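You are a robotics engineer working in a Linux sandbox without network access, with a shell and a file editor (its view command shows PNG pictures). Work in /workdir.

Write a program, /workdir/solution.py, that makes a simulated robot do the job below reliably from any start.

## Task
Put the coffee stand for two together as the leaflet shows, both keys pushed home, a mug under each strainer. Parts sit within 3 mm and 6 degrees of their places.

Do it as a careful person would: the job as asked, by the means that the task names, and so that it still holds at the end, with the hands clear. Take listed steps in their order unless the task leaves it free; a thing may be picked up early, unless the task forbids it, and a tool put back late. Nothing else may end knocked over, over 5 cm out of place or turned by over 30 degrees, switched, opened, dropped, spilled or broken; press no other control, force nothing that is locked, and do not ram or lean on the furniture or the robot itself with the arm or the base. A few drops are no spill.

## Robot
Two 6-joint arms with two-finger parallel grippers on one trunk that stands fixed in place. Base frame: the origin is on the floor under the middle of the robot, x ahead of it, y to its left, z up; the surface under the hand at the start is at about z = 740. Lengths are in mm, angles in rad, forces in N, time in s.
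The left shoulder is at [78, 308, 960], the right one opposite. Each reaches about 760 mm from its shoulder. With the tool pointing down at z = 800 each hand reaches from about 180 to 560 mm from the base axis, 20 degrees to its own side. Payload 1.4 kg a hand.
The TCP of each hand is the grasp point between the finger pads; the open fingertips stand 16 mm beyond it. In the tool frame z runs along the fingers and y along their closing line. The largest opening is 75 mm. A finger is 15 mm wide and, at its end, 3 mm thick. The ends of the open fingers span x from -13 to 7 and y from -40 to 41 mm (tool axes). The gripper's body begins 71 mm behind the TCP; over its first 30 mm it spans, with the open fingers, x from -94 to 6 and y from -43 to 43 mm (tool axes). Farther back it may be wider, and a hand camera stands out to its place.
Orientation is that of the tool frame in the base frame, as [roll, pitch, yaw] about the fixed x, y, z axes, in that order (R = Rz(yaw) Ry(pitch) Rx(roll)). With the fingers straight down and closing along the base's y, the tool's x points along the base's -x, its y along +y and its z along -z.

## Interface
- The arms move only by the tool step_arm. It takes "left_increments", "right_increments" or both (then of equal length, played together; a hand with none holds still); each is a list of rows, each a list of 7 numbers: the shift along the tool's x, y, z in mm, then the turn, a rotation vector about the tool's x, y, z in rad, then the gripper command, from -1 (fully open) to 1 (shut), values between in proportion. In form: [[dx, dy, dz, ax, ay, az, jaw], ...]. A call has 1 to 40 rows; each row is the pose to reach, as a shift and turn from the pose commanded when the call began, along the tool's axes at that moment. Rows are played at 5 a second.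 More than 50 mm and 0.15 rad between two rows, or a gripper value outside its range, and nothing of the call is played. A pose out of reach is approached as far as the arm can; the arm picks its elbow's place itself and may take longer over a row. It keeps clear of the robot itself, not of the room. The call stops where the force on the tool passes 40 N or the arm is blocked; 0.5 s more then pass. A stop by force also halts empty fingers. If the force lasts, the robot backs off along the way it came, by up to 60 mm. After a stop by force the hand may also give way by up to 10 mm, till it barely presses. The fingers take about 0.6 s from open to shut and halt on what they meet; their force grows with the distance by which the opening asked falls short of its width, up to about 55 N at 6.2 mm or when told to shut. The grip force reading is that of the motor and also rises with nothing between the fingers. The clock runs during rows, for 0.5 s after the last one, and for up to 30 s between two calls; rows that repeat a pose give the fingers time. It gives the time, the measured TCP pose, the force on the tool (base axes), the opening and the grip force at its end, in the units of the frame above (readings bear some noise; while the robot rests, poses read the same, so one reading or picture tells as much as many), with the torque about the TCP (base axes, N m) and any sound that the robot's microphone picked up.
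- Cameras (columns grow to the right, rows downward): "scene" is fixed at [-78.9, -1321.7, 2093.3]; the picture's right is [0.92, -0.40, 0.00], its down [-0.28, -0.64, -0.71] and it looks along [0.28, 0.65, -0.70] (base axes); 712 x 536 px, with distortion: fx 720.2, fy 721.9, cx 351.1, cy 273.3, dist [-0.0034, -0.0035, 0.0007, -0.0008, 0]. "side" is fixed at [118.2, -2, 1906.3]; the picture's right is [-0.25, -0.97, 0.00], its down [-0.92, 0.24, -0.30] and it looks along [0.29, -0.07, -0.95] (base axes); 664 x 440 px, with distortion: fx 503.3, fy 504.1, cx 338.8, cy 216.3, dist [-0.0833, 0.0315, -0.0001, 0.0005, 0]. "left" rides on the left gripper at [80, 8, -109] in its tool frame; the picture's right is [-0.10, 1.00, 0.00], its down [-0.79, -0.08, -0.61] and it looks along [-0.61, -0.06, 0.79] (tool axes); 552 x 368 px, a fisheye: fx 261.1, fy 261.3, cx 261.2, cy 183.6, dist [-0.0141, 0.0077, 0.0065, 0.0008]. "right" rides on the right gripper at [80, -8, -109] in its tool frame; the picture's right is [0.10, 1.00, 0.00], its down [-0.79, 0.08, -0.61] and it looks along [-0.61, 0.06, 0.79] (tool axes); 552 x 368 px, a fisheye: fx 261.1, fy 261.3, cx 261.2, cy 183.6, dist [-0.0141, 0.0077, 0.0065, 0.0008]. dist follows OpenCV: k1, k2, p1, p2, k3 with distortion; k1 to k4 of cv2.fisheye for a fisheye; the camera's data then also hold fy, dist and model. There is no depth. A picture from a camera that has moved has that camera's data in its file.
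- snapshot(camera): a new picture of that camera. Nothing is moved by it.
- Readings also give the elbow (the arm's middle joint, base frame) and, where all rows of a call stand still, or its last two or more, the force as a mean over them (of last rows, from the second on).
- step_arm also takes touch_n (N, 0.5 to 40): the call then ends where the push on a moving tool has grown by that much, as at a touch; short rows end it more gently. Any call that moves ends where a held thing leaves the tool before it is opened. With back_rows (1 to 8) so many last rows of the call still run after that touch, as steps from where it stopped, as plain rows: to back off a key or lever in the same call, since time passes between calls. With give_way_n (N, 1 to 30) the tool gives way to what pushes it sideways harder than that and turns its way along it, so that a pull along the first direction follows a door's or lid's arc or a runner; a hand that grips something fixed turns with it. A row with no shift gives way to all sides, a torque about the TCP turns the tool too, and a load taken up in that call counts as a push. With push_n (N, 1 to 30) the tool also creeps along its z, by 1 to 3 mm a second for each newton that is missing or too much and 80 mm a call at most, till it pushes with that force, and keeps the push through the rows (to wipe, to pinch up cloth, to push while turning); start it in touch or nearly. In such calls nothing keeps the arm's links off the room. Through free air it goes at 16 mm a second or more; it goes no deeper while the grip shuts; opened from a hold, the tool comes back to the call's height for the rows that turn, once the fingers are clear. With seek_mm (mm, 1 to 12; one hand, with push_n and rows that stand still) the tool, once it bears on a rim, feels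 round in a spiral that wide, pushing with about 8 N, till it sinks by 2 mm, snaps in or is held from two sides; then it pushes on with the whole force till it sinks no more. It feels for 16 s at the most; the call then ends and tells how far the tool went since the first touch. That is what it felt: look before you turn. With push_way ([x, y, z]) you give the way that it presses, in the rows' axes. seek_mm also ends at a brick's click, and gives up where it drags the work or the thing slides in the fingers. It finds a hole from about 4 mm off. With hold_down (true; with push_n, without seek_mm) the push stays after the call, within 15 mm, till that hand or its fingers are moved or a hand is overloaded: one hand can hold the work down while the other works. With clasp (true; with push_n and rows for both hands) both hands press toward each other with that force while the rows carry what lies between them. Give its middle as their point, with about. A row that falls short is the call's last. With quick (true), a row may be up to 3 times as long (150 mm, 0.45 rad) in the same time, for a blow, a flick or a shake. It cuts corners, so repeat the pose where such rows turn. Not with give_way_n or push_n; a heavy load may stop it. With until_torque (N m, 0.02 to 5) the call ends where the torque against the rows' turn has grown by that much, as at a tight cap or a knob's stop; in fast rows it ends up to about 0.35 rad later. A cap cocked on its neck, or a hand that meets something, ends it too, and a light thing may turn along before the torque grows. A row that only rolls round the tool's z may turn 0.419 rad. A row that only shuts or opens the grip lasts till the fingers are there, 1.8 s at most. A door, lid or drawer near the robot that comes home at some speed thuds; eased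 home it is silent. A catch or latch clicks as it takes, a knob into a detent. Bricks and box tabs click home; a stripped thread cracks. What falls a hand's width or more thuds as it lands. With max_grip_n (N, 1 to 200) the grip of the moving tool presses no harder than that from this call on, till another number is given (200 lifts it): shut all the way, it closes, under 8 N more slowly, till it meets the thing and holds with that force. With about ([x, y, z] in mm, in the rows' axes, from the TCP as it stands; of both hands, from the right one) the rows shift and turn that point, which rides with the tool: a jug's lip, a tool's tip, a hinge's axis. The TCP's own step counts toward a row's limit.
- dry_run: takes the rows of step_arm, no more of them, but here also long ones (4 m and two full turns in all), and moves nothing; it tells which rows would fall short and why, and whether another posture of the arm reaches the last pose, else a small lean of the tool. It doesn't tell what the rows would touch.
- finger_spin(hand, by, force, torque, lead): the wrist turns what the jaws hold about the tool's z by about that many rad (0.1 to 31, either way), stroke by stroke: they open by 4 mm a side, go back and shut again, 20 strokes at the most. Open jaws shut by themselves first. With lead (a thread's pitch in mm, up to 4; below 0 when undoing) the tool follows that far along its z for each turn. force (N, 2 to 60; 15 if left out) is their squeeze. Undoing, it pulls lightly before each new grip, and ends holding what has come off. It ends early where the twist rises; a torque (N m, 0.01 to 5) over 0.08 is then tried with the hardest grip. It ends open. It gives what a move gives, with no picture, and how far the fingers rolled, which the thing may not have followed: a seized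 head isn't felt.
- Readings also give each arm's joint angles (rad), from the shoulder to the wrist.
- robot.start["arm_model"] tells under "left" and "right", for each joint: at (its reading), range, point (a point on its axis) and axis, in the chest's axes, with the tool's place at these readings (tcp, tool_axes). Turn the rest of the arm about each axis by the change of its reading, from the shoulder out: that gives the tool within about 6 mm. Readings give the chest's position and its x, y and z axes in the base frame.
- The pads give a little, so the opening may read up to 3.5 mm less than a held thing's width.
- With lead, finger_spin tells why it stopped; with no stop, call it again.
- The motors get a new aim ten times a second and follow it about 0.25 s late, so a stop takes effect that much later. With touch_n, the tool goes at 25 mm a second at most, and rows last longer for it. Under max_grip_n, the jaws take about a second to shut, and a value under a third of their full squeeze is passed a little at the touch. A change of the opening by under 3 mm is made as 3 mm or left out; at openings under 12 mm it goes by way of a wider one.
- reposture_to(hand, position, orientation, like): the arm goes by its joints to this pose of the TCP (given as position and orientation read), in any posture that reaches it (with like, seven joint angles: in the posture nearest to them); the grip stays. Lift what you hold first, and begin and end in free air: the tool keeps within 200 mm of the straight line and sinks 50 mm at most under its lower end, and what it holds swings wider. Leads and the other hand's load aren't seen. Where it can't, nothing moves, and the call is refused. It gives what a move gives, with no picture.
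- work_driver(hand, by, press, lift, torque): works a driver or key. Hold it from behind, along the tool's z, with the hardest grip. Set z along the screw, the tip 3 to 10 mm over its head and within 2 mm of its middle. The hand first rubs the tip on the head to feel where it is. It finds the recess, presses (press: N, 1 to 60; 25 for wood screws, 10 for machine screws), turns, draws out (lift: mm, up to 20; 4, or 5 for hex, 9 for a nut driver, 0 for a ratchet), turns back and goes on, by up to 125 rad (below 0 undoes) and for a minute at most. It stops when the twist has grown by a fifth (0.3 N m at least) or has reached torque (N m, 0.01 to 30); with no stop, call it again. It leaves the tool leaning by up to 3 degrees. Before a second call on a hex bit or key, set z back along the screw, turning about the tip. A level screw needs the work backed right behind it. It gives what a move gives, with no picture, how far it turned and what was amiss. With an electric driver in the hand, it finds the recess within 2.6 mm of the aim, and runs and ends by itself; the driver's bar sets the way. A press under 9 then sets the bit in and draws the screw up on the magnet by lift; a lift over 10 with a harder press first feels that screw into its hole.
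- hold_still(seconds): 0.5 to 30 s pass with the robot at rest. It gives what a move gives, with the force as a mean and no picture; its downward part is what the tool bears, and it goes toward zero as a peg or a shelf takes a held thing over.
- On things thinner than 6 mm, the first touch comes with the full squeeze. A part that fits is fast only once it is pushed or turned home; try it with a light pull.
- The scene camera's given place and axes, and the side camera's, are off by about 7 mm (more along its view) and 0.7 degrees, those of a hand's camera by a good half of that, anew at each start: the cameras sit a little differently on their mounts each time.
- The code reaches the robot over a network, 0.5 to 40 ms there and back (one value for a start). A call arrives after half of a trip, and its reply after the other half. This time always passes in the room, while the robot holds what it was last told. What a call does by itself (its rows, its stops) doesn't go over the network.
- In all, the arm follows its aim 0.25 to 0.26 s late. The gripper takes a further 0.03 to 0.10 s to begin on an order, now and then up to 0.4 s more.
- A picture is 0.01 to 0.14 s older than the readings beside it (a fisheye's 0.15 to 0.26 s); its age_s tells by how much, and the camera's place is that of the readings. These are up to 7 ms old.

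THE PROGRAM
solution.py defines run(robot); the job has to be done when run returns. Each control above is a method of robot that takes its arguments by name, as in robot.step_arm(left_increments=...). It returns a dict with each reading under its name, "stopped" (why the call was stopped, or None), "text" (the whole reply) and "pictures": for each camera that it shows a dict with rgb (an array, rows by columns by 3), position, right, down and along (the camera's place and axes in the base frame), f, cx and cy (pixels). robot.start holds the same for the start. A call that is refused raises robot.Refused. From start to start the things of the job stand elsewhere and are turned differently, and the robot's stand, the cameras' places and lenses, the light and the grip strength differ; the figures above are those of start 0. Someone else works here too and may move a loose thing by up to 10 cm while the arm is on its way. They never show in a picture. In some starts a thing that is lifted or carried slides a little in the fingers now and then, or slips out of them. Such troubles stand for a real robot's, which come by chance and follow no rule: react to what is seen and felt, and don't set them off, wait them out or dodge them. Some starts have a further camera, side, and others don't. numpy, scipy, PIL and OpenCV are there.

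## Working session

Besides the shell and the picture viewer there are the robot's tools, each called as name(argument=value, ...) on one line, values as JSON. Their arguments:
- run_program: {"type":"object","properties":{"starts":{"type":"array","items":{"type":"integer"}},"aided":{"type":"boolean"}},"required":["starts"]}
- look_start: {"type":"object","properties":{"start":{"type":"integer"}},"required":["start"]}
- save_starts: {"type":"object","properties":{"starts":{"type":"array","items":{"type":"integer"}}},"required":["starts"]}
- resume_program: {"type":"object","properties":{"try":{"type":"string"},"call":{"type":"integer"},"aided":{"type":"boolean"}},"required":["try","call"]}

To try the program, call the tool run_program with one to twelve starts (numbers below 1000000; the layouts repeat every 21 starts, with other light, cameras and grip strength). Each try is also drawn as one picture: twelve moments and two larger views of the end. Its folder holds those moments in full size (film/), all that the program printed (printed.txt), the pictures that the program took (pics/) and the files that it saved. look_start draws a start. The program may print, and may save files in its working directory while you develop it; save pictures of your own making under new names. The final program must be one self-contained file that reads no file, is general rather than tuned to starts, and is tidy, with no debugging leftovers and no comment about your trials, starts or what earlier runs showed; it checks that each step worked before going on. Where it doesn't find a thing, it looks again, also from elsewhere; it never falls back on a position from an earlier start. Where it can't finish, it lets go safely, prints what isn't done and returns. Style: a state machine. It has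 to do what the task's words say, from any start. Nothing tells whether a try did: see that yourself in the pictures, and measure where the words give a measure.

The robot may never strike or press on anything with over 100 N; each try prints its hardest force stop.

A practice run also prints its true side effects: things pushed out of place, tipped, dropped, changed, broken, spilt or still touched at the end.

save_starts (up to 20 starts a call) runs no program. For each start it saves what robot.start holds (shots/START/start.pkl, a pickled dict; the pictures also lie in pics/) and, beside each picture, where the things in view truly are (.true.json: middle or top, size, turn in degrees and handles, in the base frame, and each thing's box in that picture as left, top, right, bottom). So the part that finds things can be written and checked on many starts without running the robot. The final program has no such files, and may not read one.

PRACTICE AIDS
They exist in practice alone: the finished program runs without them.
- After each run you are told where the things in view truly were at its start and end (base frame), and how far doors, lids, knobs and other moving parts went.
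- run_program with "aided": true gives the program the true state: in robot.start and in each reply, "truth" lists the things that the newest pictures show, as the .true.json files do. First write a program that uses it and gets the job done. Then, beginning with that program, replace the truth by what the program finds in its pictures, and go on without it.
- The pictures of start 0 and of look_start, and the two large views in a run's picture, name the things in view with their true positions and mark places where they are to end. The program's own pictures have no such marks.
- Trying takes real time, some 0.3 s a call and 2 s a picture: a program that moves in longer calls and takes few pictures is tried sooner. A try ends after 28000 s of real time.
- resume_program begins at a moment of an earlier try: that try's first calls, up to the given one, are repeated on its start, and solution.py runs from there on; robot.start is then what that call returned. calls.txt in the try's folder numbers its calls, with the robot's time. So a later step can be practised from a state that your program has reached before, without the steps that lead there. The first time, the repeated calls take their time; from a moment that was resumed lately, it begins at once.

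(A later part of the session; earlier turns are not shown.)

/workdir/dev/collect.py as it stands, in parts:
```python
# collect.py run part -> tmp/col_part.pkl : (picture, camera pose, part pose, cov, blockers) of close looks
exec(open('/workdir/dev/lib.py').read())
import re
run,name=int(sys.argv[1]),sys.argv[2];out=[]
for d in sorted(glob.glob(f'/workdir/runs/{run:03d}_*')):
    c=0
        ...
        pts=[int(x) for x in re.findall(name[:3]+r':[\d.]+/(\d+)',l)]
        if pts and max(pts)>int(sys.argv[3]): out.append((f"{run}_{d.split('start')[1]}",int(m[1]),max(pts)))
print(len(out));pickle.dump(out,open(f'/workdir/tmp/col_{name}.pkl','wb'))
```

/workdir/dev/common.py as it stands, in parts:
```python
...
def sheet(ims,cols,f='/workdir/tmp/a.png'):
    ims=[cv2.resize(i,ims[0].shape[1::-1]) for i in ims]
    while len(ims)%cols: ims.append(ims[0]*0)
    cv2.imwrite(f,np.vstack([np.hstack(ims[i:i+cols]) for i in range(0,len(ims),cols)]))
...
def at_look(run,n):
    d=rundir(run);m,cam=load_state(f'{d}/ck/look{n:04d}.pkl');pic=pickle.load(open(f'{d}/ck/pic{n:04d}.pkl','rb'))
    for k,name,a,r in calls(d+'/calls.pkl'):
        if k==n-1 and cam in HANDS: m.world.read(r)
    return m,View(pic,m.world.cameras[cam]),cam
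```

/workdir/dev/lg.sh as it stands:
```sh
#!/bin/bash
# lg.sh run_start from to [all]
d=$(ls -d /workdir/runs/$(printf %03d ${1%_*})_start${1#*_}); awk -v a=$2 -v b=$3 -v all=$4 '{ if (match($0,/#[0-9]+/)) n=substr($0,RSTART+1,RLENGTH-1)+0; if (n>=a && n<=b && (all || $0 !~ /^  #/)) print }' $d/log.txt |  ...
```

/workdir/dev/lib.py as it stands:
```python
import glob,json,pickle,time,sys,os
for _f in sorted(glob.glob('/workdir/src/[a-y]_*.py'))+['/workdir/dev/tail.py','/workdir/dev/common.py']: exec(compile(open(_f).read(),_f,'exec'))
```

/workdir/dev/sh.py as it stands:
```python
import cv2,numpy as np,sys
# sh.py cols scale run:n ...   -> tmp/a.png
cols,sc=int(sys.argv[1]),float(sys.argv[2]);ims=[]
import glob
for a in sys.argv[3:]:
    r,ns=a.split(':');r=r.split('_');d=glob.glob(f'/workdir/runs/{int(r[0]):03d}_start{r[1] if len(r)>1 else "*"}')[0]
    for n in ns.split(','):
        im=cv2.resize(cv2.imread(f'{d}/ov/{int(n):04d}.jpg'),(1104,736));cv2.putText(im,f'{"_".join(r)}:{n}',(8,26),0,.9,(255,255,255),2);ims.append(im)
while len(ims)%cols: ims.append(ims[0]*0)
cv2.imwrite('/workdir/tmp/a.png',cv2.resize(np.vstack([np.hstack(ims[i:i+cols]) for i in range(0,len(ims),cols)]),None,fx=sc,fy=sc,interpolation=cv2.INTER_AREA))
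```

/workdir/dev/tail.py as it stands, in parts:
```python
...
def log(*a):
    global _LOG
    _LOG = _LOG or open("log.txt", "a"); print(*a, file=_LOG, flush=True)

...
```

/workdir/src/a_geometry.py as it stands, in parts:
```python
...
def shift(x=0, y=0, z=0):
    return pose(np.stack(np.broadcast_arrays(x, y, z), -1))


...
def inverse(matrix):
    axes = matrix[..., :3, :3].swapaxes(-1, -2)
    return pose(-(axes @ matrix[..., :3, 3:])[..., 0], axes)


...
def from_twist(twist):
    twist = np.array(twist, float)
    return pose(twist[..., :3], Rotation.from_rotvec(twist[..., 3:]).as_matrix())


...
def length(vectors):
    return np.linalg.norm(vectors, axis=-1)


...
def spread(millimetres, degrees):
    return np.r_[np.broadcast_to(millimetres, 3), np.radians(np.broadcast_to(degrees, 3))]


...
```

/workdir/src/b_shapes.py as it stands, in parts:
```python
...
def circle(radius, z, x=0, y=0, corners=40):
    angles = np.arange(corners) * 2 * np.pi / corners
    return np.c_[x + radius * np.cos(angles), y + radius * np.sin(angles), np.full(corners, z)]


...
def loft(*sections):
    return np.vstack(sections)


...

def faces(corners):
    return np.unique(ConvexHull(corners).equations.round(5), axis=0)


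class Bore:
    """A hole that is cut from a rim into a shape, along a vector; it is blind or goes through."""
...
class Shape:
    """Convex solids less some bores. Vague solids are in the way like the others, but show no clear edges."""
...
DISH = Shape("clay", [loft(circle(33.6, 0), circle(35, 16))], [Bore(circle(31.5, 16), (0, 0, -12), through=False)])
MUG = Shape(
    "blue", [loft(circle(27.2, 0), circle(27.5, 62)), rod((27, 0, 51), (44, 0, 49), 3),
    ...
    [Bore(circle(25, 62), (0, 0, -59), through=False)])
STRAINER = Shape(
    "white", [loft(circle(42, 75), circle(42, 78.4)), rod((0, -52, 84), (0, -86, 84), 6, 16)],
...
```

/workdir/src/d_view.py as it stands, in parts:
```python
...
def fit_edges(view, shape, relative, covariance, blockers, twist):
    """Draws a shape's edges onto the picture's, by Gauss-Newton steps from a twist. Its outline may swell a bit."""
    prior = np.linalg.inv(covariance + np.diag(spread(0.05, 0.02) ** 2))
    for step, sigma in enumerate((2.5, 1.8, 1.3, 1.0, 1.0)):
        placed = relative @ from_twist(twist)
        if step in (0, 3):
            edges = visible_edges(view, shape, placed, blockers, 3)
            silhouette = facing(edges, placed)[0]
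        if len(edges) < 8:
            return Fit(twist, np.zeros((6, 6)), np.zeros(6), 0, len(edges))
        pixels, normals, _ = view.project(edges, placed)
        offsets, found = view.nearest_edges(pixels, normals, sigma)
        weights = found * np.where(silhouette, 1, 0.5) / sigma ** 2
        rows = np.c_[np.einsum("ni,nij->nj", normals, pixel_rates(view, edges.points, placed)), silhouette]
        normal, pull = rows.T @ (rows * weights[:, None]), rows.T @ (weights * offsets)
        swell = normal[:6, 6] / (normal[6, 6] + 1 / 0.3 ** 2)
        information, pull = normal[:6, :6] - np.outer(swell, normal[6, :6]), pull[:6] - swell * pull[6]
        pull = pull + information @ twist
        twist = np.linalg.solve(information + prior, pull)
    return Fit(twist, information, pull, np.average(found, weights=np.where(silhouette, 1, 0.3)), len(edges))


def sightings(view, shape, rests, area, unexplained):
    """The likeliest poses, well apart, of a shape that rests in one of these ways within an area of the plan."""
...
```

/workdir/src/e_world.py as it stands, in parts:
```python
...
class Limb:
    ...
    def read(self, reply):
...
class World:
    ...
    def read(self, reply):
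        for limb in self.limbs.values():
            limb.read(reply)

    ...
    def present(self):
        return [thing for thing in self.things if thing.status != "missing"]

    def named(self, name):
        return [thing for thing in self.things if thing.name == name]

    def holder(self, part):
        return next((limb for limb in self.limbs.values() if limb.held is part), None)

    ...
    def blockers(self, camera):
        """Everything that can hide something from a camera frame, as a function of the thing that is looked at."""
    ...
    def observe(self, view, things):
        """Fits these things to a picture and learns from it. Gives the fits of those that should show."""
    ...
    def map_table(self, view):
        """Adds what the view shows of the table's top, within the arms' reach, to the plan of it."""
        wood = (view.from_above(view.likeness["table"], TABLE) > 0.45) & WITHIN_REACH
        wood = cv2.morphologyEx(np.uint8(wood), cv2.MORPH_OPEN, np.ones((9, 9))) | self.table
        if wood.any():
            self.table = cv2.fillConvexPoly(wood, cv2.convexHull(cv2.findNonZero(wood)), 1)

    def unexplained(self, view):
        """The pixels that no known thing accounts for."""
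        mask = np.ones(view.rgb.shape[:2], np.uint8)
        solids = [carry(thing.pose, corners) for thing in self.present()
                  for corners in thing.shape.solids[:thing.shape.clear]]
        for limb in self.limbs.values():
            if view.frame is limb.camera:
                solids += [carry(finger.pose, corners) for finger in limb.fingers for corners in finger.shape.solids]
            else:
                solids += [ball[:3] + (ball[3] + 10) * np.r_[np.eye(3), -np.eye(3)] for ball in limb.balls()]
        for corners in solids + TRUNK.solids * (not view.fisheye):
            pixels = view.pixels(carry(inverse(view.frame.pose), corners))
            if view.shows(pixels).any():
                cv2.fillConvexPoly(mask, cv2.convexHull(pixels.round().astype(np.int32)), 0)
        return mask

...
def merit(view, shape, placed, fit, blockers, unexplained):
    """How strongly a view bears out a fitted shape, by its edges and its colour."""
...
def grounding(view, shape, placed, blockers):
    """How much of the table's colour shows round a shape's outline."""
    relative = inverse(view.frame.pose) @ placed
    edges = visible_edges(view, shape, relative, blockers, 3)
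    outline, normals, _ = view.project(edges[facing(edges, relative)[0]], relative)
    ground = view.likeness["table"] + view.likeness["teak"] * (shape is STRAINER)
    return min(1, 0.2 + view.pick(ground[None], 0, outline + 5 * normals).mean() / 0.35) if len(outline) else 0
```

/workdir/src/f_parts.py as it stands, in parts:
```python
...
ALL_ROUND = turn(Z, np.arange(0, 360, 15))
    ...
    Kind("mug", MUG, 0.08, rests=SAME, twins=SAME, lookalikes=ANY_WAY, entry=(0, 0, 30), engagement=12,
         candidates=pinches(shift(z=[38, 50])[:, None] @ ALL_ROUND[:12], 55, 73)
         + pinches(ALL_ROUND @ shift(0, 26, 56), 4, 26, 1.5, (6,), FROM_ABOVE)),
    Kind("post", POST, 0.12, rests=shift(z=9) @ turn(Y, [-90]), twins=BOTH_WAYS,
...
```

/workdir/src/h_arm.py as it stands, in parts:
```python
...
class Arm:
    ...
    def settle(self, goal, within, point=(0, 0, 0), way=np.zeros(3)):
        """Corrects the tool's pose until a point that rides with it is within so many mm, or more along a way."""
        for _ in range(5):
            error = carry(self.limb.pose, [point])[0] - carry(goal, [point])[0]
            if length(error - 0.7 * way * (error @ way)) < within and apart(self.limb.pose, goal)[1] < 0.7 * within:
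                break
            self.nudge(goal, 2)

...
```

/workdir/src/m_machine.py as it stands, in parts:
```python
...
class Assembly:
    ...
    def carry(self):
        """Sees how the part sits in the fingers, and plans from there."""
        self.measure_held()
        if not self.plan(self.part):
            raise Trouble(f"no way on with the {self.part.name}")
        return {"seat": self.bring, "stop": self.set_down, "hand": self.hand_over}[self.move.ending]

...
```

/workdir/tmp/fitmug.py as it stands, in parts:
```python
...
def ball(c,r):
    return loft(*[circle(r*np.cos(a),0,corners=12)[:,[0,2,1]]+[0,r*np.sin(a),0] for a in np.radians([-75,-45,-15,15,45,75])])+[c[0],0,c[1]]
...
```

```bash
cd /workdir; export OMP_NUM_THREADS=1; python3 - <<'E'
import json,glob,collections
S=collections.defaultdict(collections.Counter)
for f in glob.glob('shots/*/pics/*.true.json'):
    for t in json.load(open(f))['things']: S[t['name']][str(t['size'])]+=1
for k,v in S.items(): print(k,dict(v))
t=[t for t in json.load(open('shots/0/pics/000_scene.true.json'))['things'] if 'mug' in t['name']][0];print(t)
E
for s in 7 14 1 2; do grep -B8 "STATE.*carry mug" runs/014_start$s/log.txt | grep -o " g[0-9.]* [0-9.]*" | tail -1; done; for s in 7 14 1 2; do grep -B8 "STATE.*carry post" runs/014_start$s/log.txt | grep -o " g[0-9.]* [0-9.]*" | tail -1; done
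```

```text
stand post {'[18.0, 50.0, 234.0]': 160}
wooden key {'[48.0, 18.0, 20.0]': 160}
drip dish {'[70.0, 70.0, 16.0]': 160}
blue enamel mug {'[78.0, 56.0, 62.0]': 160}
strainer cone {'[84.0, 128.0, 90.0]': 160}
top board {'[316.0, 110.0, 14.0]': 80}
painted crest {'[80.0, 8.0, 64.0]': 80}
stand base {'[310.0, 140.0, 33.0]': 64}
{'name': 'blue enamel mug', 'centre': [433.0, -279.0, 771.0], 'size': [78.0, 56.0, 62.0], 'yaw': 69.0, 'tilt': 0, 'foot_top_z': [740.0, 802.0], 'box': [355, 309, 379, 337]}
 g54.6 54.9
 g55.2 52.6
 g54.8 60.0
 g54.6 52.9
 g49.6 54.9
 g49.5 52.9
 g49.6 60.0
 g49.6 53.4
```

```bash
cd /workdir; export OMP_NUM_THREADS=1; python3 - <<'E'
import re
f='src/b_shapes.py';s=open(f).read()
old=s[s.index('MUG = Shape('):s.index('STRAINER = Shape(')]
new='''MUG_HANDLE = [ball((x, 0, z), 2.8) for x, z in ((27, 51), (43.2, 49.5), (47, 42.8), (46, 22.2), (27, 13.8))]
MUG = Shape(
    "blue", [loft(circle(28, 0), circle(28, 60)), loft(*map(circle, (28.1, 28.4, 28, 27.1), (59.8, 60.6, 61.4, 62))),
             *map(loft, MUG_HANDLE, MUG_HANDLE[1:])],
    [Bore(circle(25, 62), (0, 0, -59), through=False)])
'''
s=s.replace(old,new)
s=s.replace('''def faces(corners):''','''def ball(centre, radius):
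    return loft(*[circle(radius * np.cos(angle), radius * np.sin(angle), corners=12)
                  for angle in np.radians(np.arange(-75, 76, 30))])[:, [X, Z, Y]] + centre


def faces(corners):''')
open(f,'w').write(s)
f='src/d_view.py';s=open(f).read()
s=s.replace('''    for step, sigma in enumerate((2.5, 1.8, 1.3, 1.0, 1.0)):
        placed = relative @ from_twist(twist)
''','''    blur = 0.3 * view.focus[0] / max(60, length(carry(relative, [shape.middle])[0]))
    for step, sigma in enumerate(np.hypot((2.5, 1.8, 1.3, 1.0, 1.0), blur)):
        placed = relative @ from_twist(twist)
''')
open(f,'w').write(s)
f='src/f_parts.py';s=open(f).read()
s=s.replace("@ ALL_ROUND[:12], 55, 73)","@ ALL_ROUND[:12], 56, 74)").replace("shift(0, 26, 56), 4, 26","shift(0, 26.5, 56), 4, 26")
open(f,'w').write(s)
E
sed -i 's/solids += \[ball\[:3\] + (ball\[3\] + 10) \* np.r_\[np.eye(3), -np.eye(3)\] for ball in limb.balls()\]/solids += [row[:3] + (row[3] + 10) * np.r_[np.eye(3), -np.eye(3)] for row in limb.balls()]/' src/e_world.py
cat > dev/t_held.py <<'E'
# t_held.py run part [max] : refit looks at held parts with the current code, est - truth in the base's frame
exec(open('/workdir/dev/lib.py').read())
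import re
np.set_printoptions(precision=1,suppress=True)
run,name=int(sys.argv[1]),sys.argv[2];mx=int(sys.argv[3]) if len(sys.argv)>3 else 6;E=[]
for d in sorted(glob.glob(f'/workdir/runs/{run:03d}_*')):
    T=open(d+'/log.txt').read();r=f"{run}_{d.split('start')[1]}";row=[]
    for g in list(re.finditer(r'LOOK #(\d+) (left|right).*\n +'+name+r' held.*\n +TRUTH \[(.*?)\].*est-truth \[(.*?)\]',T))[:mx]:
        m,v,cam=at_look(r,int(g[1]));w=m.world;p=m.part;fits=w.observe(v,[t for t in w.present() if t.shape.clear])
        mid=p.shape.middle*[1,1,1] if name!='mug' else [11,0,31]
        e=carry(inverse(m.base.pose)@p.pose,[mid])[0]-np.fromstring(g[3],sep=' ');E.append(e)
        row.append(f"{g[1]}{'' if cam==w.holder(p).hand else '*'} q{fits[p].quality if p in fits else 0:.2f} {e}")
    if row: print(r,' | '.join(row).replace('  ',' ').replace('[ ','['),flush=True)
E=np.array(E);print('rms',np.sqrt((E**2).mean(0)),'median',np.median(abs(E),0))
E
(python3 dev/t_held.py 14 mug 5 > tmp/o1 2>&1 &) ; python3 dev/t_held.py 14 post 7 > tmp/o2 2>&1; sleep 20; cat tmp/o1 tmp/o2
```

```text
14_1 267 q0.74 [2.1 0.1 -0.7] | 272 q0.73 [0.1 0.4 -1.1] | 288 q0.69 [0.1 -0.1 -0.3] | 304 q0.70 [-0.3 0.8 -0.6] | 318 q0.68 [-0.2 1. -0.4]
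14_10 304 q0.68 [0.5 -0.  2.4] | 308 q0.70 [-1.7 2.1 0.1] | 329 q0.62 [-1.7 2.3 -1. ] | 363 q0.75 [0.3 0.7 1.2] | 367 q0.74 [-2.3 1.3 -0.4]
14_12 305 q0.73 [1.2 2.3 0.1] | 311 q0.75 [-2.4 0.8 1.5] | 333 q0.79 [-1.7 1.  1.2] | 347 q0.77 [-0.9 0.5 1.1] | 362 q0.79 [-0.9 0.3 1. ]
14_13 251 q0.68 [0.5 -1.1 0.4] | 256 q0.67 [0.1 2.2 -0.1] | 281 q0.68 [-0.  2.2 0.2] | 285 q0.68 [0.2 1.6 -0.1] | 301 q0.67 [-0.1 -0.7 1.4]
14_14 244 q0.69 [3. 0.2 1.7] | 249 q0.68 [-1.9 3. -0.9] | 271 q0.68 [-1.4 2.2 0.4] | 287 q0.66 [-2.2 2.7 0.1] | 303 q0.67 [-1.9 2.4 0.3]
14_16 257 q0.59 [1.6 2.1 -1.1] | 261 q0.71 [1.1 0.6 0.4] | 280 q0.63 [1.4 0.6 -0.1] | 296 q0.65 [1. 0.6 1.2] | 311 q0.59 [1.4 0.4 -0.6]
14_2 222 q0.72 [2.4 0.4 1.6] | 227 q0.77 [3. 0.9 1. ] | 241 q0.76 [2.7 1.7 2.2] | 255 q0.74 [2.4 1.6 1.5] | 269 q0.73 [1.7 1.2 1. ]
14_4 168 q0.74 [-0.6 0.2 0.2] | 174 q0.87 [1.2 -0.2 0.6] | 195 q0.84 [1.6 -0.3 0.3] | 210 q0.83 [1.9 -0.4 0.7] | 225 q0.86 [1.8 -0.5 0.7]
14_7 197 q0.77 [-1.6 -0.8 -0.8] | 203 q0.75 [0.4 2.4 -0.6] | 219 q0.79 [0.5 1.3 -0.2] | 233 q0.77 [-0.2 0.2 0.2] | 247 q0.78 [-0.1 0.4 0.7]
14_8 240 q0.78 [-0.2 -0.6 0.4] | 245 q0.74 [0.3 0.2 0.7] | 263 q0.72 [0.4 0.4 -1. ] | 299 q0.79 [0.8 -0.  1.2] | 304 q0.79 [0.9 0.7 1.2]
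rms [1.5 1.3 1. ] median [1.2 0.7 0.7]
14_1 970 q0.76 [0.  1.2 -1.4] | 973 q0.68 [-3.4 0.8 0.8] | 1012 q0.64 [-3.7 -1.3 0.1] | 1017 q0.78 [1.9 -0.2 -1.4] | 1021* q0.65 [0.1 -0.2 0.3] | 1047 q0.79 [0.9 -0.4 0.2] | 1054 q0.80 [1.4 -0.1 -0.1]
14_10 420 q0.78 [-0. -0.3 -2.2] | 425 q0.90 [2.6 -0.2 1.4] | 430* q0.72 [-0.2 -0.2 1.5] | 455 q0.85 [2.3 -0.3 1.2] | 486 q0.76 [-0.  1.2 -1.9] | 489 q0.61 [1. -0.8 -1.5] | 534 q0.58 [-1.5 -2.9 -0.4]
14_13 767 q0.74 [-0.7 0.2 -2.5] | 772 q0.88 [3.5 -0.5 -1.9] | 776* q0.66 [0. 1. 0.2] | 799 q0.88 [2.3 0.2 0.3] | 838 q0.82 [-0.5 1.7 -2.1] | 841 q0.73 [-2.2 -1.6 -2.5] | 880 q0.67 [-1.8 -3.6 -0.9]
14_14 1044 q0.73 [-0.5 -0.1 -2.4] | 1049 q0.92 [3.7 -0.4 0.4] | 1054* q0.76 [0.3 0.1 -0.1] | 1074 q0.87 [2.5 0.1 0.4] | 1122 q0.66 [-0.8 0. -1.8] | 1126 q0.60 [0. -0.8 -2.7] | 1170 q0.78 [-0.3 -1.2 -0.7]
14_2 599 q0.73 [-0.2 4.7 -2. ] | 604 q0.89 [2.3 0. 4.7] | 609* q0.77 [0.3 -0.3 2.2] | 631 q0.92 [1.6 0.5 2.8] | 666 q0.58 [-2. -2.7 -0.3] | 670 q0.58 [-2.5 -1.9 -3.3] | 713 q0.70 [-14.9 -11.2 -3.5]
14_4 420 q0.69 [-0.4 -0.6 -3.1] | 427 q0.90 [3.2 -0.8 -0.5] | 431* q0.67 [0.2 -0.2 0.3] | 450 q0.82 [0.1 0.6 0.7] | 480 q0.70 [-0.9 -0.7 -0.7] | 484 q0.72 [-0.6 -0.3 0.2] | 489* q0.87 [-0.3 -0.6 0.6]
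14_7 441 q0.68 [0.3 0.9 -2.3] | 447 q0.80 [4.7 -1.  1.2] | 451* q0.80 [1.5 -0.5 0.8] | 472 q0.78 [1.2 0.4 -0.2] | 511 q0.69 [-0.9 -0.1 -1.8] | 515 q0.72 [1.1 -1.3 -1.8] | 560 q0.77 [1. -0.6 -1. ]
14_8 386 q0.79 [-0.5 1.5 -1.5] | 393 q0.00 [2.2 -0.4 1.5] | 395 q0.00 [2.2 -0.4 1.5] | 397 q0.00 [2.2 -0.3 1.5] | 399 q0.00 [2.2 -0.3 1.5] | 401 q0.90 [4.4 -2.8 6.7] | 403 q0.00 [2.3 -0.3 1.6]
rms [2.7 2.  1.9] median [1.1 0.5 1.5]
```

```bash
cd /workdir; export OMP_NUM_THREADS=1; python3 dev/zoom.py 2 700 14_7:447 14_14:1049 14_8:393 14_2:713
```

```text
(no output)
```

View /workdir/tmp/a.png

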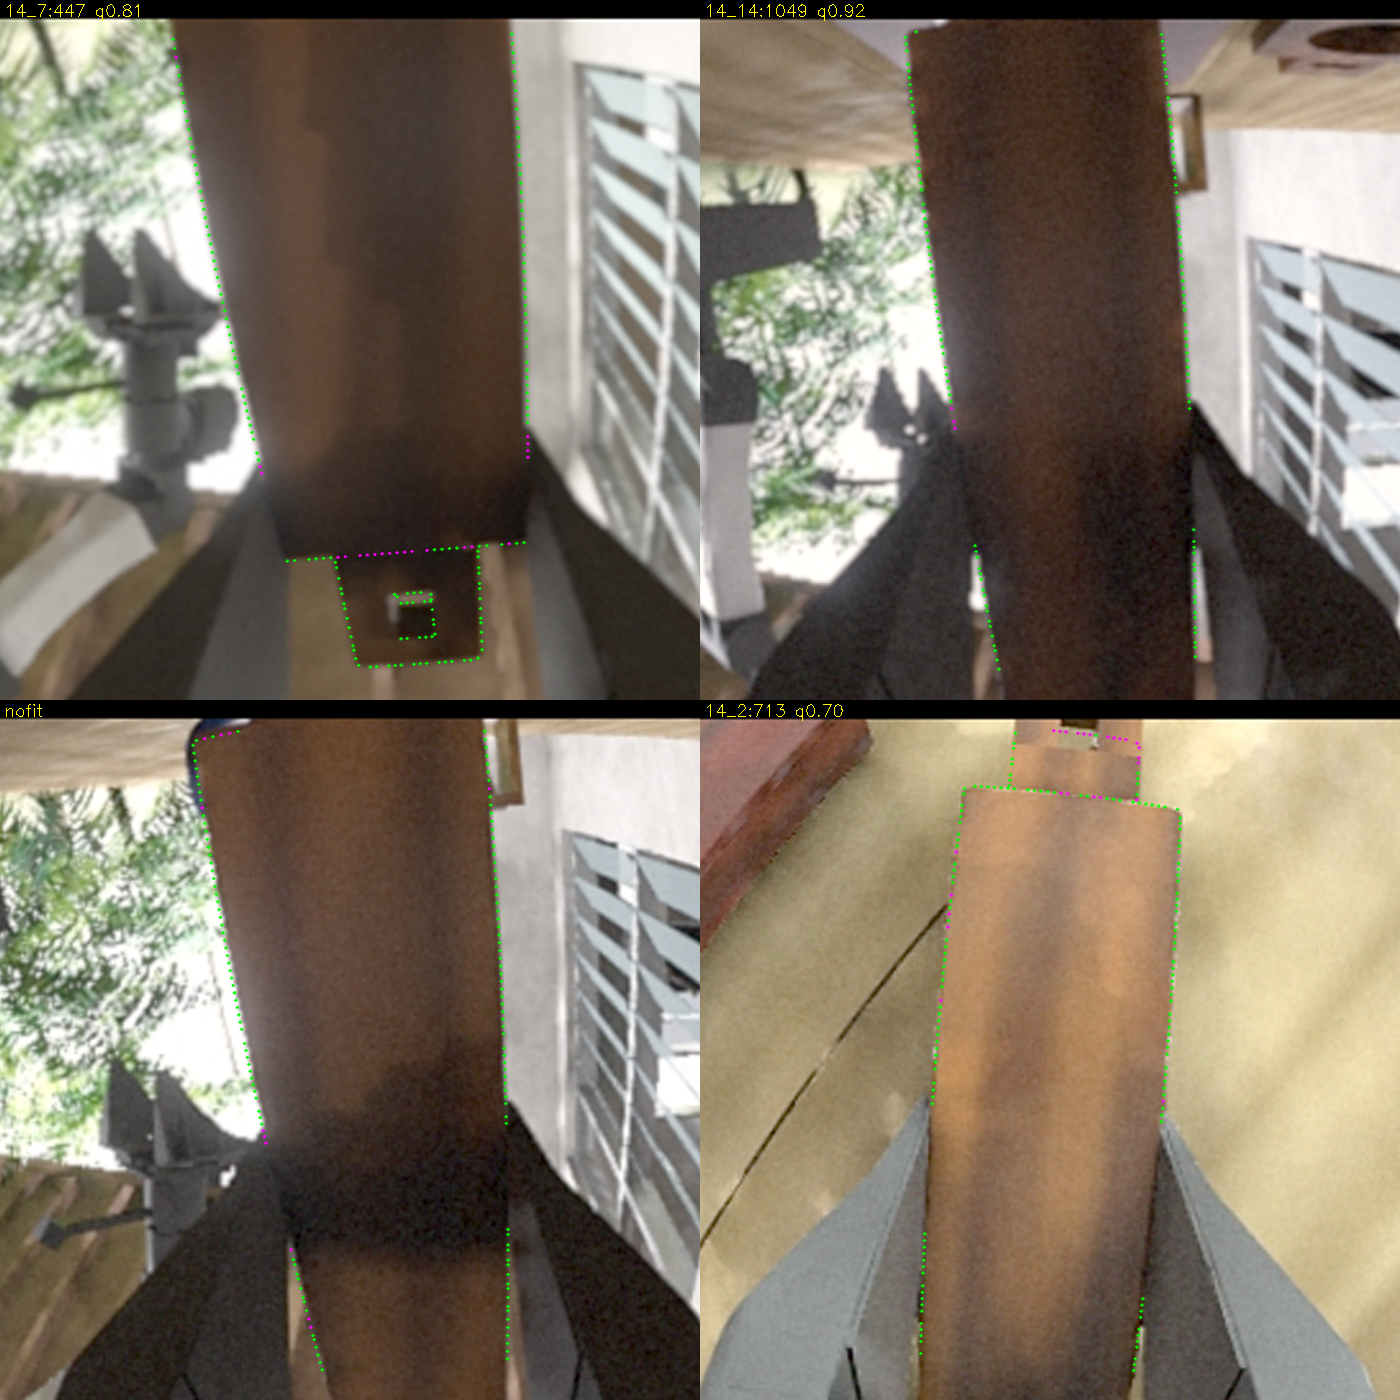

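```bash
cd /workdir; export OMP_NUM_THREADS=1; W=150 dev/lg.sh 14_2 640 740 | grep -v "in base"; for s in 19 9; do W=170 dev/lg.sh 14_$s 0 60 | head -24; done
```

```text
LOOK #640 left 1.6s boa:0.69/256 pos:0.82/202 lea:0.61/101 bas:0.76/52 mug:0.25/30 | 
 TRUTH [-125. 0. 130.] yaw 0.0 tilt 0 est-truth [1.4 0.3 1.4] base [495.0, 0.0] -90.0
STATE #640 t=745 real=878 choose post
LOOK #645 side 1.1s boa:0.70/281 lea:0.82/222 bas:0.77/180 pos:0.60/111 str:0.83/71 str:0.82/65 mug:0.75/57 mug:0.70/57 pos:0.80/34 cre:0.76/31 dis:0.
 TRUTH [-125. 0. 130.] yaw 0.0 tilt 0 est-truth [-0.1 0. 0.] base [495.0, 0.0] -90.0
PLAN post 1.3s left w50 tcp[11.7 0. 117.9] z[-0.94 0. -0.34] > stop [349.8 -210.7 749.] cost 7.4
STATE #645 t=758 real=889 fetch post
LOOK #648 left 1.7s boa:0.73/337 pos:0.51/201 cre:0.82/125 lea:0.67/119 key:0.70/89 bas:0.72/85 | 
 TRUTH [-305. 118. 9.] yaw -97.0 tilt 90 est-truth [-1. -0.2 -0.7] base [495.0, 0.0] -90.0
STATE #664 t=778 real=906 carry post
LOOK #666 left 1.9s boa:0.72/297 pos:0.58/209 cre:0.79/162 lea:0.75/91 key:0.70/61 bas:0.73/52 | 
 TRUTH [-304. 117. 33.] yaw -87.0 tilt 90 est-truth [-2. -2.6 -2.1] base [495.0, 0.0] -90.0
PLAN post 0.6s left w50 tcp[12.4 0.2 115.6] z[-0.94 -0.02 -0.35] > stop [383. -191.3 749.] cost 6.1
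STATE #666 t=779 real=908 set_down post
LOOK #670 left 2.2s bas:0.68/225 pos:0.55/209 mug:0.71/173 boa:0.82/92 dis:0.72/69 lea:0.51/26 dis:0.78/21 | 
 TRUTH [93. -178. 43.] yaw -86.0 tilt 91 est-truth [-1.9 -1.3 -3.6] base [495.0, 0.0] -90.0
LOOK #692 left 1.7s bas:0.59/197 pos:0.54/199 mug:0.68/158 boa:0.76/109 dis:0.74/64 dis:0.77/43 lea:0.40/34 mug:0.88/20 | 
 TRUTH [95. -179. 9.] yaw -146.0 tilt 90 est-truth [-3. -2.4 0.1] base [495.0, 0.0] -90.0
PLAN post 0.2s right w50 tcp[12. 0. 117.2] z[-0.87 0. -0.5] > seat [498.5 -125.9 753.7] cost 2.3
STATE #692 t=808 real=946 fetch post
LOOK #699 right 1.6s bas:0.63/286 pos:0.58/228 dis:0.48/75 mug:0.60/71 dis:0.70/49 mug:0.39/33 | 
 TRUTH [95. -179. 9.] yaw -146.0 tilt 90 est-truth [-3.8 -4. 0.3] base [495.0, 0.0] -90.0
STATE #711 t=834 real=967 carry post
LOOK #713 right 1.9s bas:0.58/286 pos:0.65/163 dis:0.56/82 mug:0.64/60 | post~12
 TRUTH [96. -179. 31.] yaw -62.0 tilt 90 est-truth [-14.5 -11.1 -2.1] base [495.0, 0.0] -90.0
PLAN post 0.1s right w50 tcp[14.9 0.2 105.4] z[-0.86 -0.01 -0.51] > seat [499.3 -126. 753.7] cost 1.1
STATE #713 t=835 real=969 bring post
LOOK #718 right 2.0s boa:0.74/308 pos:0.71/172 lea:0.65/104 bas:0.86/73 mug:0.77/15 | 
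 TRUTH [123. 1. 148.] yaw -179.0 tilt 180 est-truth [-2. 0.1 19.3] base [495.0, 0.0] -90.0
LOOK #723 left 2.0s pos:0.61/330 bas:0.58/208 mug:0.65/137 dis:0.57/42 boa:0.74/22 str:0.72/20 str:0.46/15 | 
 TRUTH [124. 1. 147.] yaw -179.0 tilt 180 est-truth [-1.8 0.1 19.8] base [495.0, 0.0] -90.0
STATE #723 t=853 real=995 insert post
!! None | right joints allow a turn about the tool's z of: [3.84, -0.349] the right tool went since the first touch: [0.2, -0.1, -2.1]
STATE #0 t=0 real=0 survey 
LOOK #3 side 42.9s | base:missing>loose leaflet:missing>loose board:missing>loose post:missing>loose post:missing>loose mug:missing>loose mug:missing>loose crest:missing>
LOOK #4 scene 8.4s boa:0.69/271 lea:0.80/258 bas:0.84/97 mug:0.68/67 mug:0.77/58 dis:0.84/51 dis:0.80/48 pos:0.72/30 pos:0.79/28 | leaflet~6
LOOK #7 left 10.5s bas:0.68/279 pos:0.62/154 boa:0.59/87 pos:0.68/128 lea:0.77/83 cre:0.68/65 | crest~5 key:missing>loose key:missing>loose
LOOK #10 left 8.8s boa:0.64/355 bas:0.75/246 pos:0.69/118 pos:0.79/114 lea:0.76/74 cre:0.72/61 key:0.62/45 key:0.75/25 | 
LOOK #14 right 9.4s bas:0.66/243 mug:0.63/113 mug:0.64/124 boa:0.60/160 dis:0.60/69 key:0.74/36 key:0.78/27 dis:0.77/26 | 
LOOK #17 right 7.4s boa:0.65/331 bas:0.72/226 mug:0.74/139 mug:0.53/122 lea:0.51/93 dis:0.67/45 dis:0.56/26 | 
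STATE #18 t=50 real=110 locate 
LOOK #21 right 9.8s bas:0.68/293 boa:0.68/284 mug:0.63/176 dis:0.45/104 dis:0.65/95 mug:0.85/63 lea:0.73/49 pos:0.78/43 key:0.73/33 key:0.74/25 pos:0.73/23 cre:0.75/18 | 
LOOK #25 left 7.5s pos:0.77/107 cre:0.70/99 key:0.73/63 lea:0.89/26 | 
LOOK #29 right 5.1s dis:0.47/117 | 
LOOK #32 right 3.8s lea:0.71/175 dis:0.72/116 dis:0.55/75 | 
LOOK #36 left 2.5s | 
LOOK #40 right 3.5s bas:0.68/65 dis:0.43/33 pos:0.45/31 cre:0.73/23 key:0.66/20 mug:0.62/20 key:0.80/16 pos:0.81/12 | 
LOOK #44 left 3.6s boa:0.68/113 cre:0.74/70 pos:0.66/65 pos:0.58/62 lea:0.70/49 dis:0.76/19 | 
LOOK #48 left 5.1s | 
LOOK #52 left 4.8s bas:0.61/359 boa:0.68/258 pos:0.75/144 pos:0.64/135 mug:0.73/106 cre:0.71/69 lea:0.67/59 mug:0.74/42 dis:0.69/29 | 
LOOK #56 right 3.4s bas:0.60/169 pos:0.73/89 mug:0.64/82 pos:0.73/71 mug:0.67/63 boa:0.68/47 lea:0.56/40 cre:0.81/38 key:0.80/30 key:0.75/12 | 
LOOK #60 right 4.0s dis:0.36/96 | 
STATE #0 t=0 real=0 survey 
LOOK #3 side 45.4s | base:missing>loose leaflet:missing>loose board:missing>loose post:missing>loose post:missing>loose mug:missing>loose mug:missing>loose crest:missing>
LOOK #4 scene 9.3s boa:0.66/302 lea:0.83/264 bas:0.77/243 pos:0.78/89 pos:0.74/82 dis:0.54/62 dis:0.67/59 mug:0.73/57 mug:0.73/55 cre:0.79/43 key:0.43/15 | board~4 key~6
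LOOK #7 left 7.5s bas:0.77/276 boa:0.71/192 pos:0.70/185 pos:0.65/151 dis:0.58/105 dis:0.74/77 cre:0.73/64 key:0.24/49 lea:0.78/62 key:0.69/20 | 
LOOK #10 left 9.0s boa:0.75/341 bas:0.76/212 pos:0.66/179 pos:0.63/157 lea:0.79/94 cre:0.76/62 key:0.67/49 key:0.39/30 | 
LOOK #14 right 7.5s bas:0.67/276 mug:0.69/105 dis:0.64/101 mug:0.54/85 lea:0.50/84 boa:0.58/104 dis:0.84/46 pos:0.64/42 | 
LOOK #17 right 7.9s boa:0.69/353 bas:0.71/345 mug:0.64/111 lea:0.69/98 dis:0.80/59 pos:0.62/47 dis:0.73/51 mug:0.74/18 | 
STATE #18 t=49 real=110 locate 
LOOK #21 right 8.2s boa:0.63/373 lea:0.68/209 mug:0.67/184 mug:0.57/142 | 
LOOK #25 left 7.7s lea:0.85/116 cre:0.73/96 pos:0.73/93 boa:0.80/76 pos:0.81/20 | 
LOOK #29 left 5.4s bas:0.86/187 dis:0.65/150 dis:0.76/89 mug:0.78/84 mug:0.82/30 boa:0.78/25 | 
LOOK #33 left 4.8s bas:0.61/223 boa:0.75/224 pos:0.69/149 pos:0.67/126 lea:0.82/118 key:0.75/65 cre:0.72/58 key:0.23/54 | 
LOOK #36 left 4.2s pos:0.76/141 pos:0.64/135 lea:0.83/93 boa:0.74/86 key:0.27/69 cre:0.64/60 bas:0.66/36 | key~373
LOOK #39 left 4.0s | 
LOOK #42 left 4.1s | 
LOOK #45 left 4.2s | 
LOOK #49 right 3.2s | 
LOOK #53 right 3.2s | 
LOOK #57 left 4.2s boa:0.72/153 cre:0.76/75 pos:0.73/43 lea:0.71/40 pos:0.83/26 mug:0.80/9 | 
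```

```bash
cd /workdir; export OMP_NUM_THREADS=1; python3 dev/sh.py 2 .7 14_19:3,29 14_9:3,21
```

```text
(no output)
```

View /workdir/tmp/a.png

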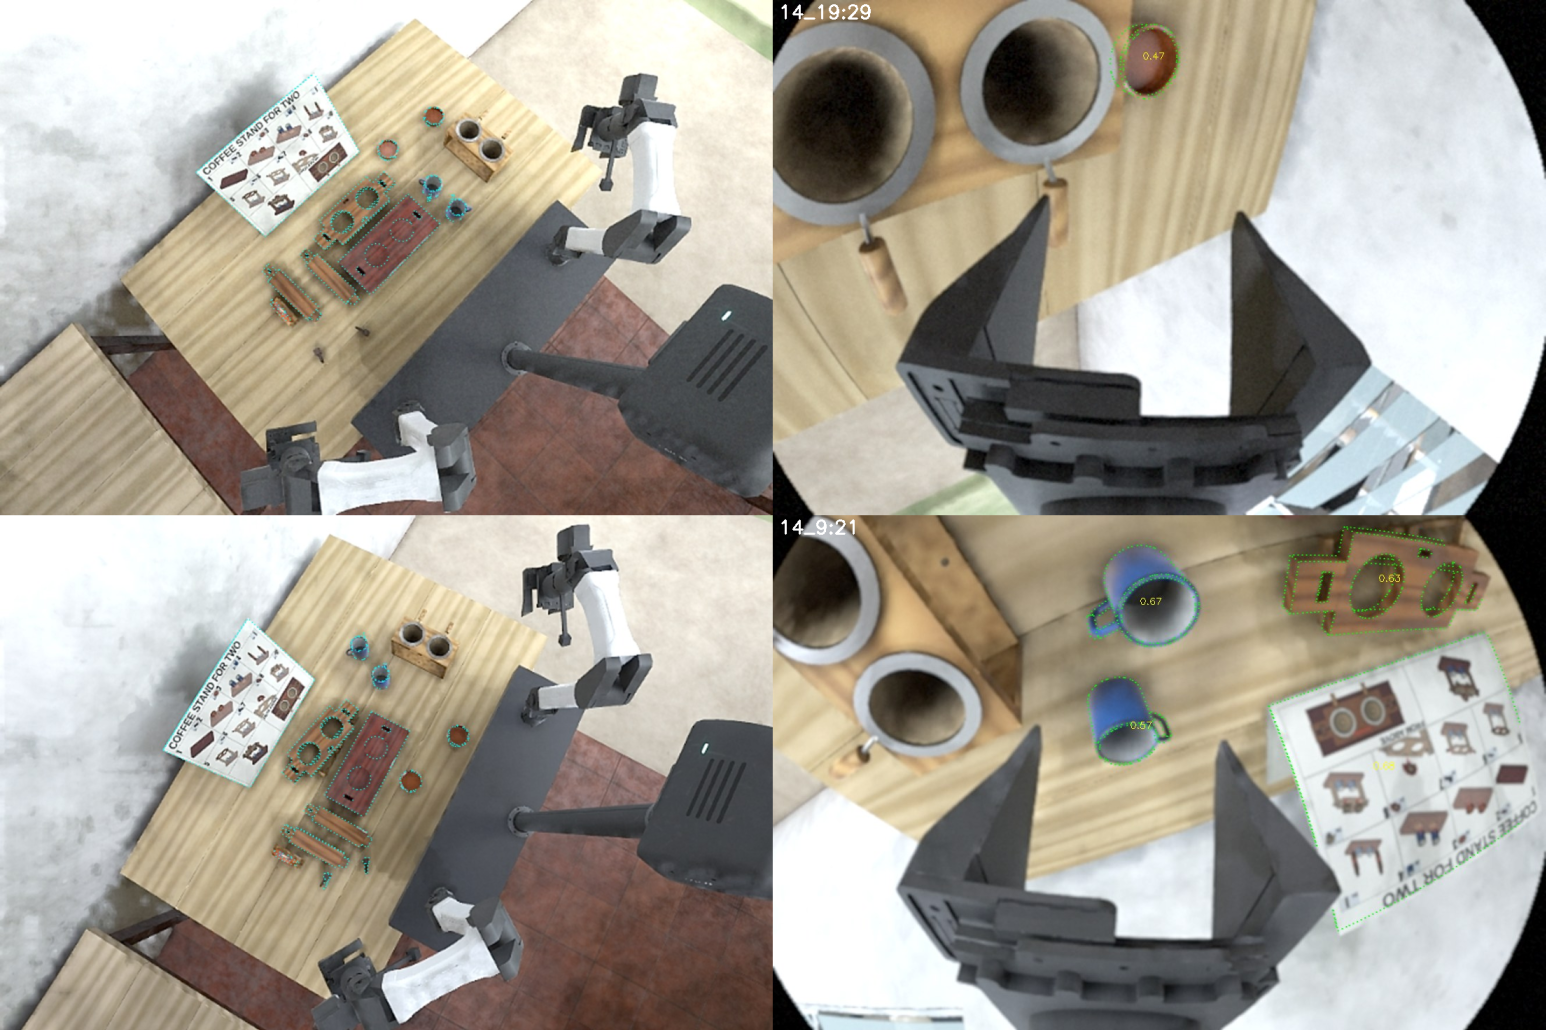

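```bash
cd /workdir; export OMP_NUM_THREADS=1; cat > tmp/d1.py <<'E'
exec(open('/workdir/dev/lib.py').read())
ims=[]
for r,n in (('14_19',29),('14_9',21),('14_19',4),('14_9',4)):
    m,v,cam=at_look(r,n);w=m.world;w.observe(v,[t for t in w.present() if t.shape.clear]);w.map_table(v)
    t=w.named('strainer')[0];mask=w.unexplained(v);bl=w.blockers(v.frame)(t)
    S=sightings(v,t.shape,t.kind.rests,w.table,mask);print(r,n,len(S))
    for p in S:
        p,f=settle(v,t.shape,p,spread((5,5,.4),(.2,.2,6)),bl);print('  ',p[:3,3],'%.2f'%f.quality,'%.2f %.2f'%(merit(v,t.shape,p,f,bl,mask),grounding(v,t.shape,p,bl)))
    L=v.likeness;ims.append(np.uint8(255*np.dstack([L['white'],L['table'],L['grey']]).clip(0,1)*(.5+.5*mask[...,None])))
sheet(ims,2)
E
python3 tmp/d1.py; python3 - <<'E'
import json
for s in (19,9): print([(t['centre'],t['yaw']) for t in json.load(open(f'/workdir/shots/{s}/pics/000_scene.true.json'))['things'] if 'strainer' in t['name']])
E
```

```text
14_19 29 8
   [ 686.82 -621.03  767.16] 0.13 0.13 1.00
   [ 802.38 -577.94  766.85] 0.15 0.14 0.96
   [ 809.23 -589.43  766.9 ] 0.10 0.10 0.90
   [ 684.21 -621.12  766.94] 0.12 0.12 0.75
   [ 816.77 -584.61  766.83] 0.12 0.12 0.69
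   [ 588.6 -664.4  767. ] 0.01 0.01 0.20
   [ 638.44 -618.91  767.07] 0.11 0.11 1.00
   [ 813.85 -584.91  766.87] 0.10 0.10 0.65
14_9 21 8
   [ 634.86 -603.51  767.03] 0.11 0.11 0.20
   [ 656.91 -633.18  767.02] 0.06 0.06 0.20
   [ 616.1  -594.18  767.02] 0.08 0.08 0.20
   [ 590.18 -532.86  766.89] 0.08 0.08 0.70
   [ 683.4 -646.8  767. ] 0.10 0.10 0.20
   [ 594.42 -531.38  766.94] 0.09 0.09 0.58
   [ 580.99 -531.95  766.93] 0.08 0.08 0.70
   [ 638.83 -633.04  766.97] 0.09 0.09 0.20
14_19 4 8
   [ 824.16 -628.3   766.96] 0.19 0.19 1.00
   [ 781.46 -627.74  766.93] 0.15 0.15 1.00
   [ 833.19 -629.56  766.96] 0.15 0.15 0.79
   [ 753.94 -630.84  766.96] 0.13 0.13 1.00
   [ 791.45 -631.79  766.94] 0.17 0.17 1.00
   [ 825.57 -629.55  766.95] 0.15 0.15 0.74
   [ 779.44 -629.73  766.94] 0.10 0.10 0.58
   [ 750.86 -628.29  766.94] 0.11 0.11 0.70
14_9 4 8
   [ 852.23 -583.2   766.97] 0.17 0.17 0.86
   [ 793.24 -584.12  767.  ] 0.14 0.14 1.00
   [ 830.5  -582.47  766.99] 0.16 0.16 0.84
   [ 804.45 -583.33  766.99] 0.16 0.16 0.99
   [ 734.6  -585.84  766.95] 0.17 0.17 0.96
   [ 741.05 -585.12  766.94] 0.14 0.14 0.84
   [ 790.73 -584.9   766.95] 0.12 0.12 0.91
   [ 820.84 -583.5   766.98] 0.12 0.12 0.64
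[([412.0, -449.0, 812.0], 0.0), ([508.0, -449.0, 812.0], 0.0)]
[([412.0, -399.0, 812.0], 0.0), ([508.0, -399.0, 812.0], 0.0)]
```

View /workdir/tmp/a.png

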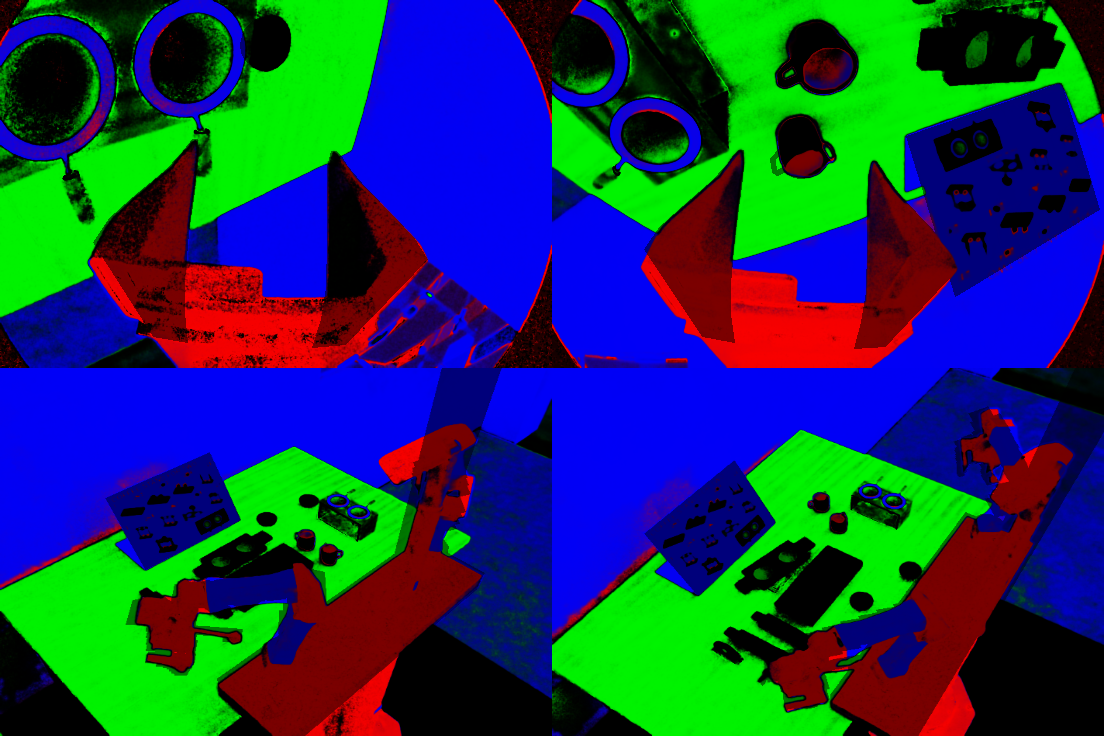

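```bash
cd /workdir; grep -h "^TROUBLE" runs/01[34]_*/log.txt | sort | uniq -c | sort -rn; grep -n -B3 "has left the fingers" runs/01[34]_*/log.txt | sed -E 's/ +/ /g' | cut -c1-330 | head -30; grep -h -A1 "^  #" runs/01[34]_*/log.txt | grep "^!!" | sed -E 's/[-0-9.]+/N/g' | cut -c1-150 | sort | uniq -c | sort -rn | head -20
```

```text
     27 TROUBLE the key isn't where it was
     26 TROUBLE no way on with the key
     21 TROUBLE the post doesn't go into its seat
     19 TROUBLE the mug sits badly
     15 TROUBLE the post doesn't show well in the fingers
     14 TROUBLE the key doesn't show well in the fingers
      4 TROUBLE the key doesn't go into its seat
      3 TROUBLE the mug isn't where it was
      3 TROUBLE the mug doesn't show well in the fingers
      3 TROUBLE the mug doesn't go into its seat
      3 TROUBLE the left arm was stopped
      3 TROUBLE no way on with the post
      2 TROUBLE the right arm was stopped
      1 TROUBLE the post isn't where it was
      1 TROUBLE the left arm has no free way
      1 TROUBLE the board doesn't go into its seat
     13 !! None | right joints allow a turn about the tool's z of: [N, N] the right tool went since the first touch: [N, N, N]
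      6 !! None | left joints allow a turn about the tool's z of: [N, N] the left tool went since the first touch: [N, N, N]
      2 !! stopped in row N (right hand): the held thing left the tool; the commanded pose is now the measured one | right joints allow a turn about the tool'
      2 !! stopped in row N (left hand): it sank and bears again, or is held from two sides; the commanded pose is now the measured one | left joints allow a 
      2 !! None | right joints allow a turn about the tool's z of: [N, N] heard: thud
      2 !! None | left joints allow a turn about the tool's z of: [N, N] the left tool went since the first touch: [N, N, N] stops so far: N
      2 !! None | left hand out of reach, approached as far as the arm can: row N (row N: joint N at its end (N is at the shoulder); short by N mm and N rad) 
      1 !! stopped in row N (left hand): the arm was blocked; the commanded pose is now the measured one | left joints allow a turn about the tool's z of: [N,
      1 !! None | right joints allow a turn about the tool's z of: [N, N] heard: thud, thud
```

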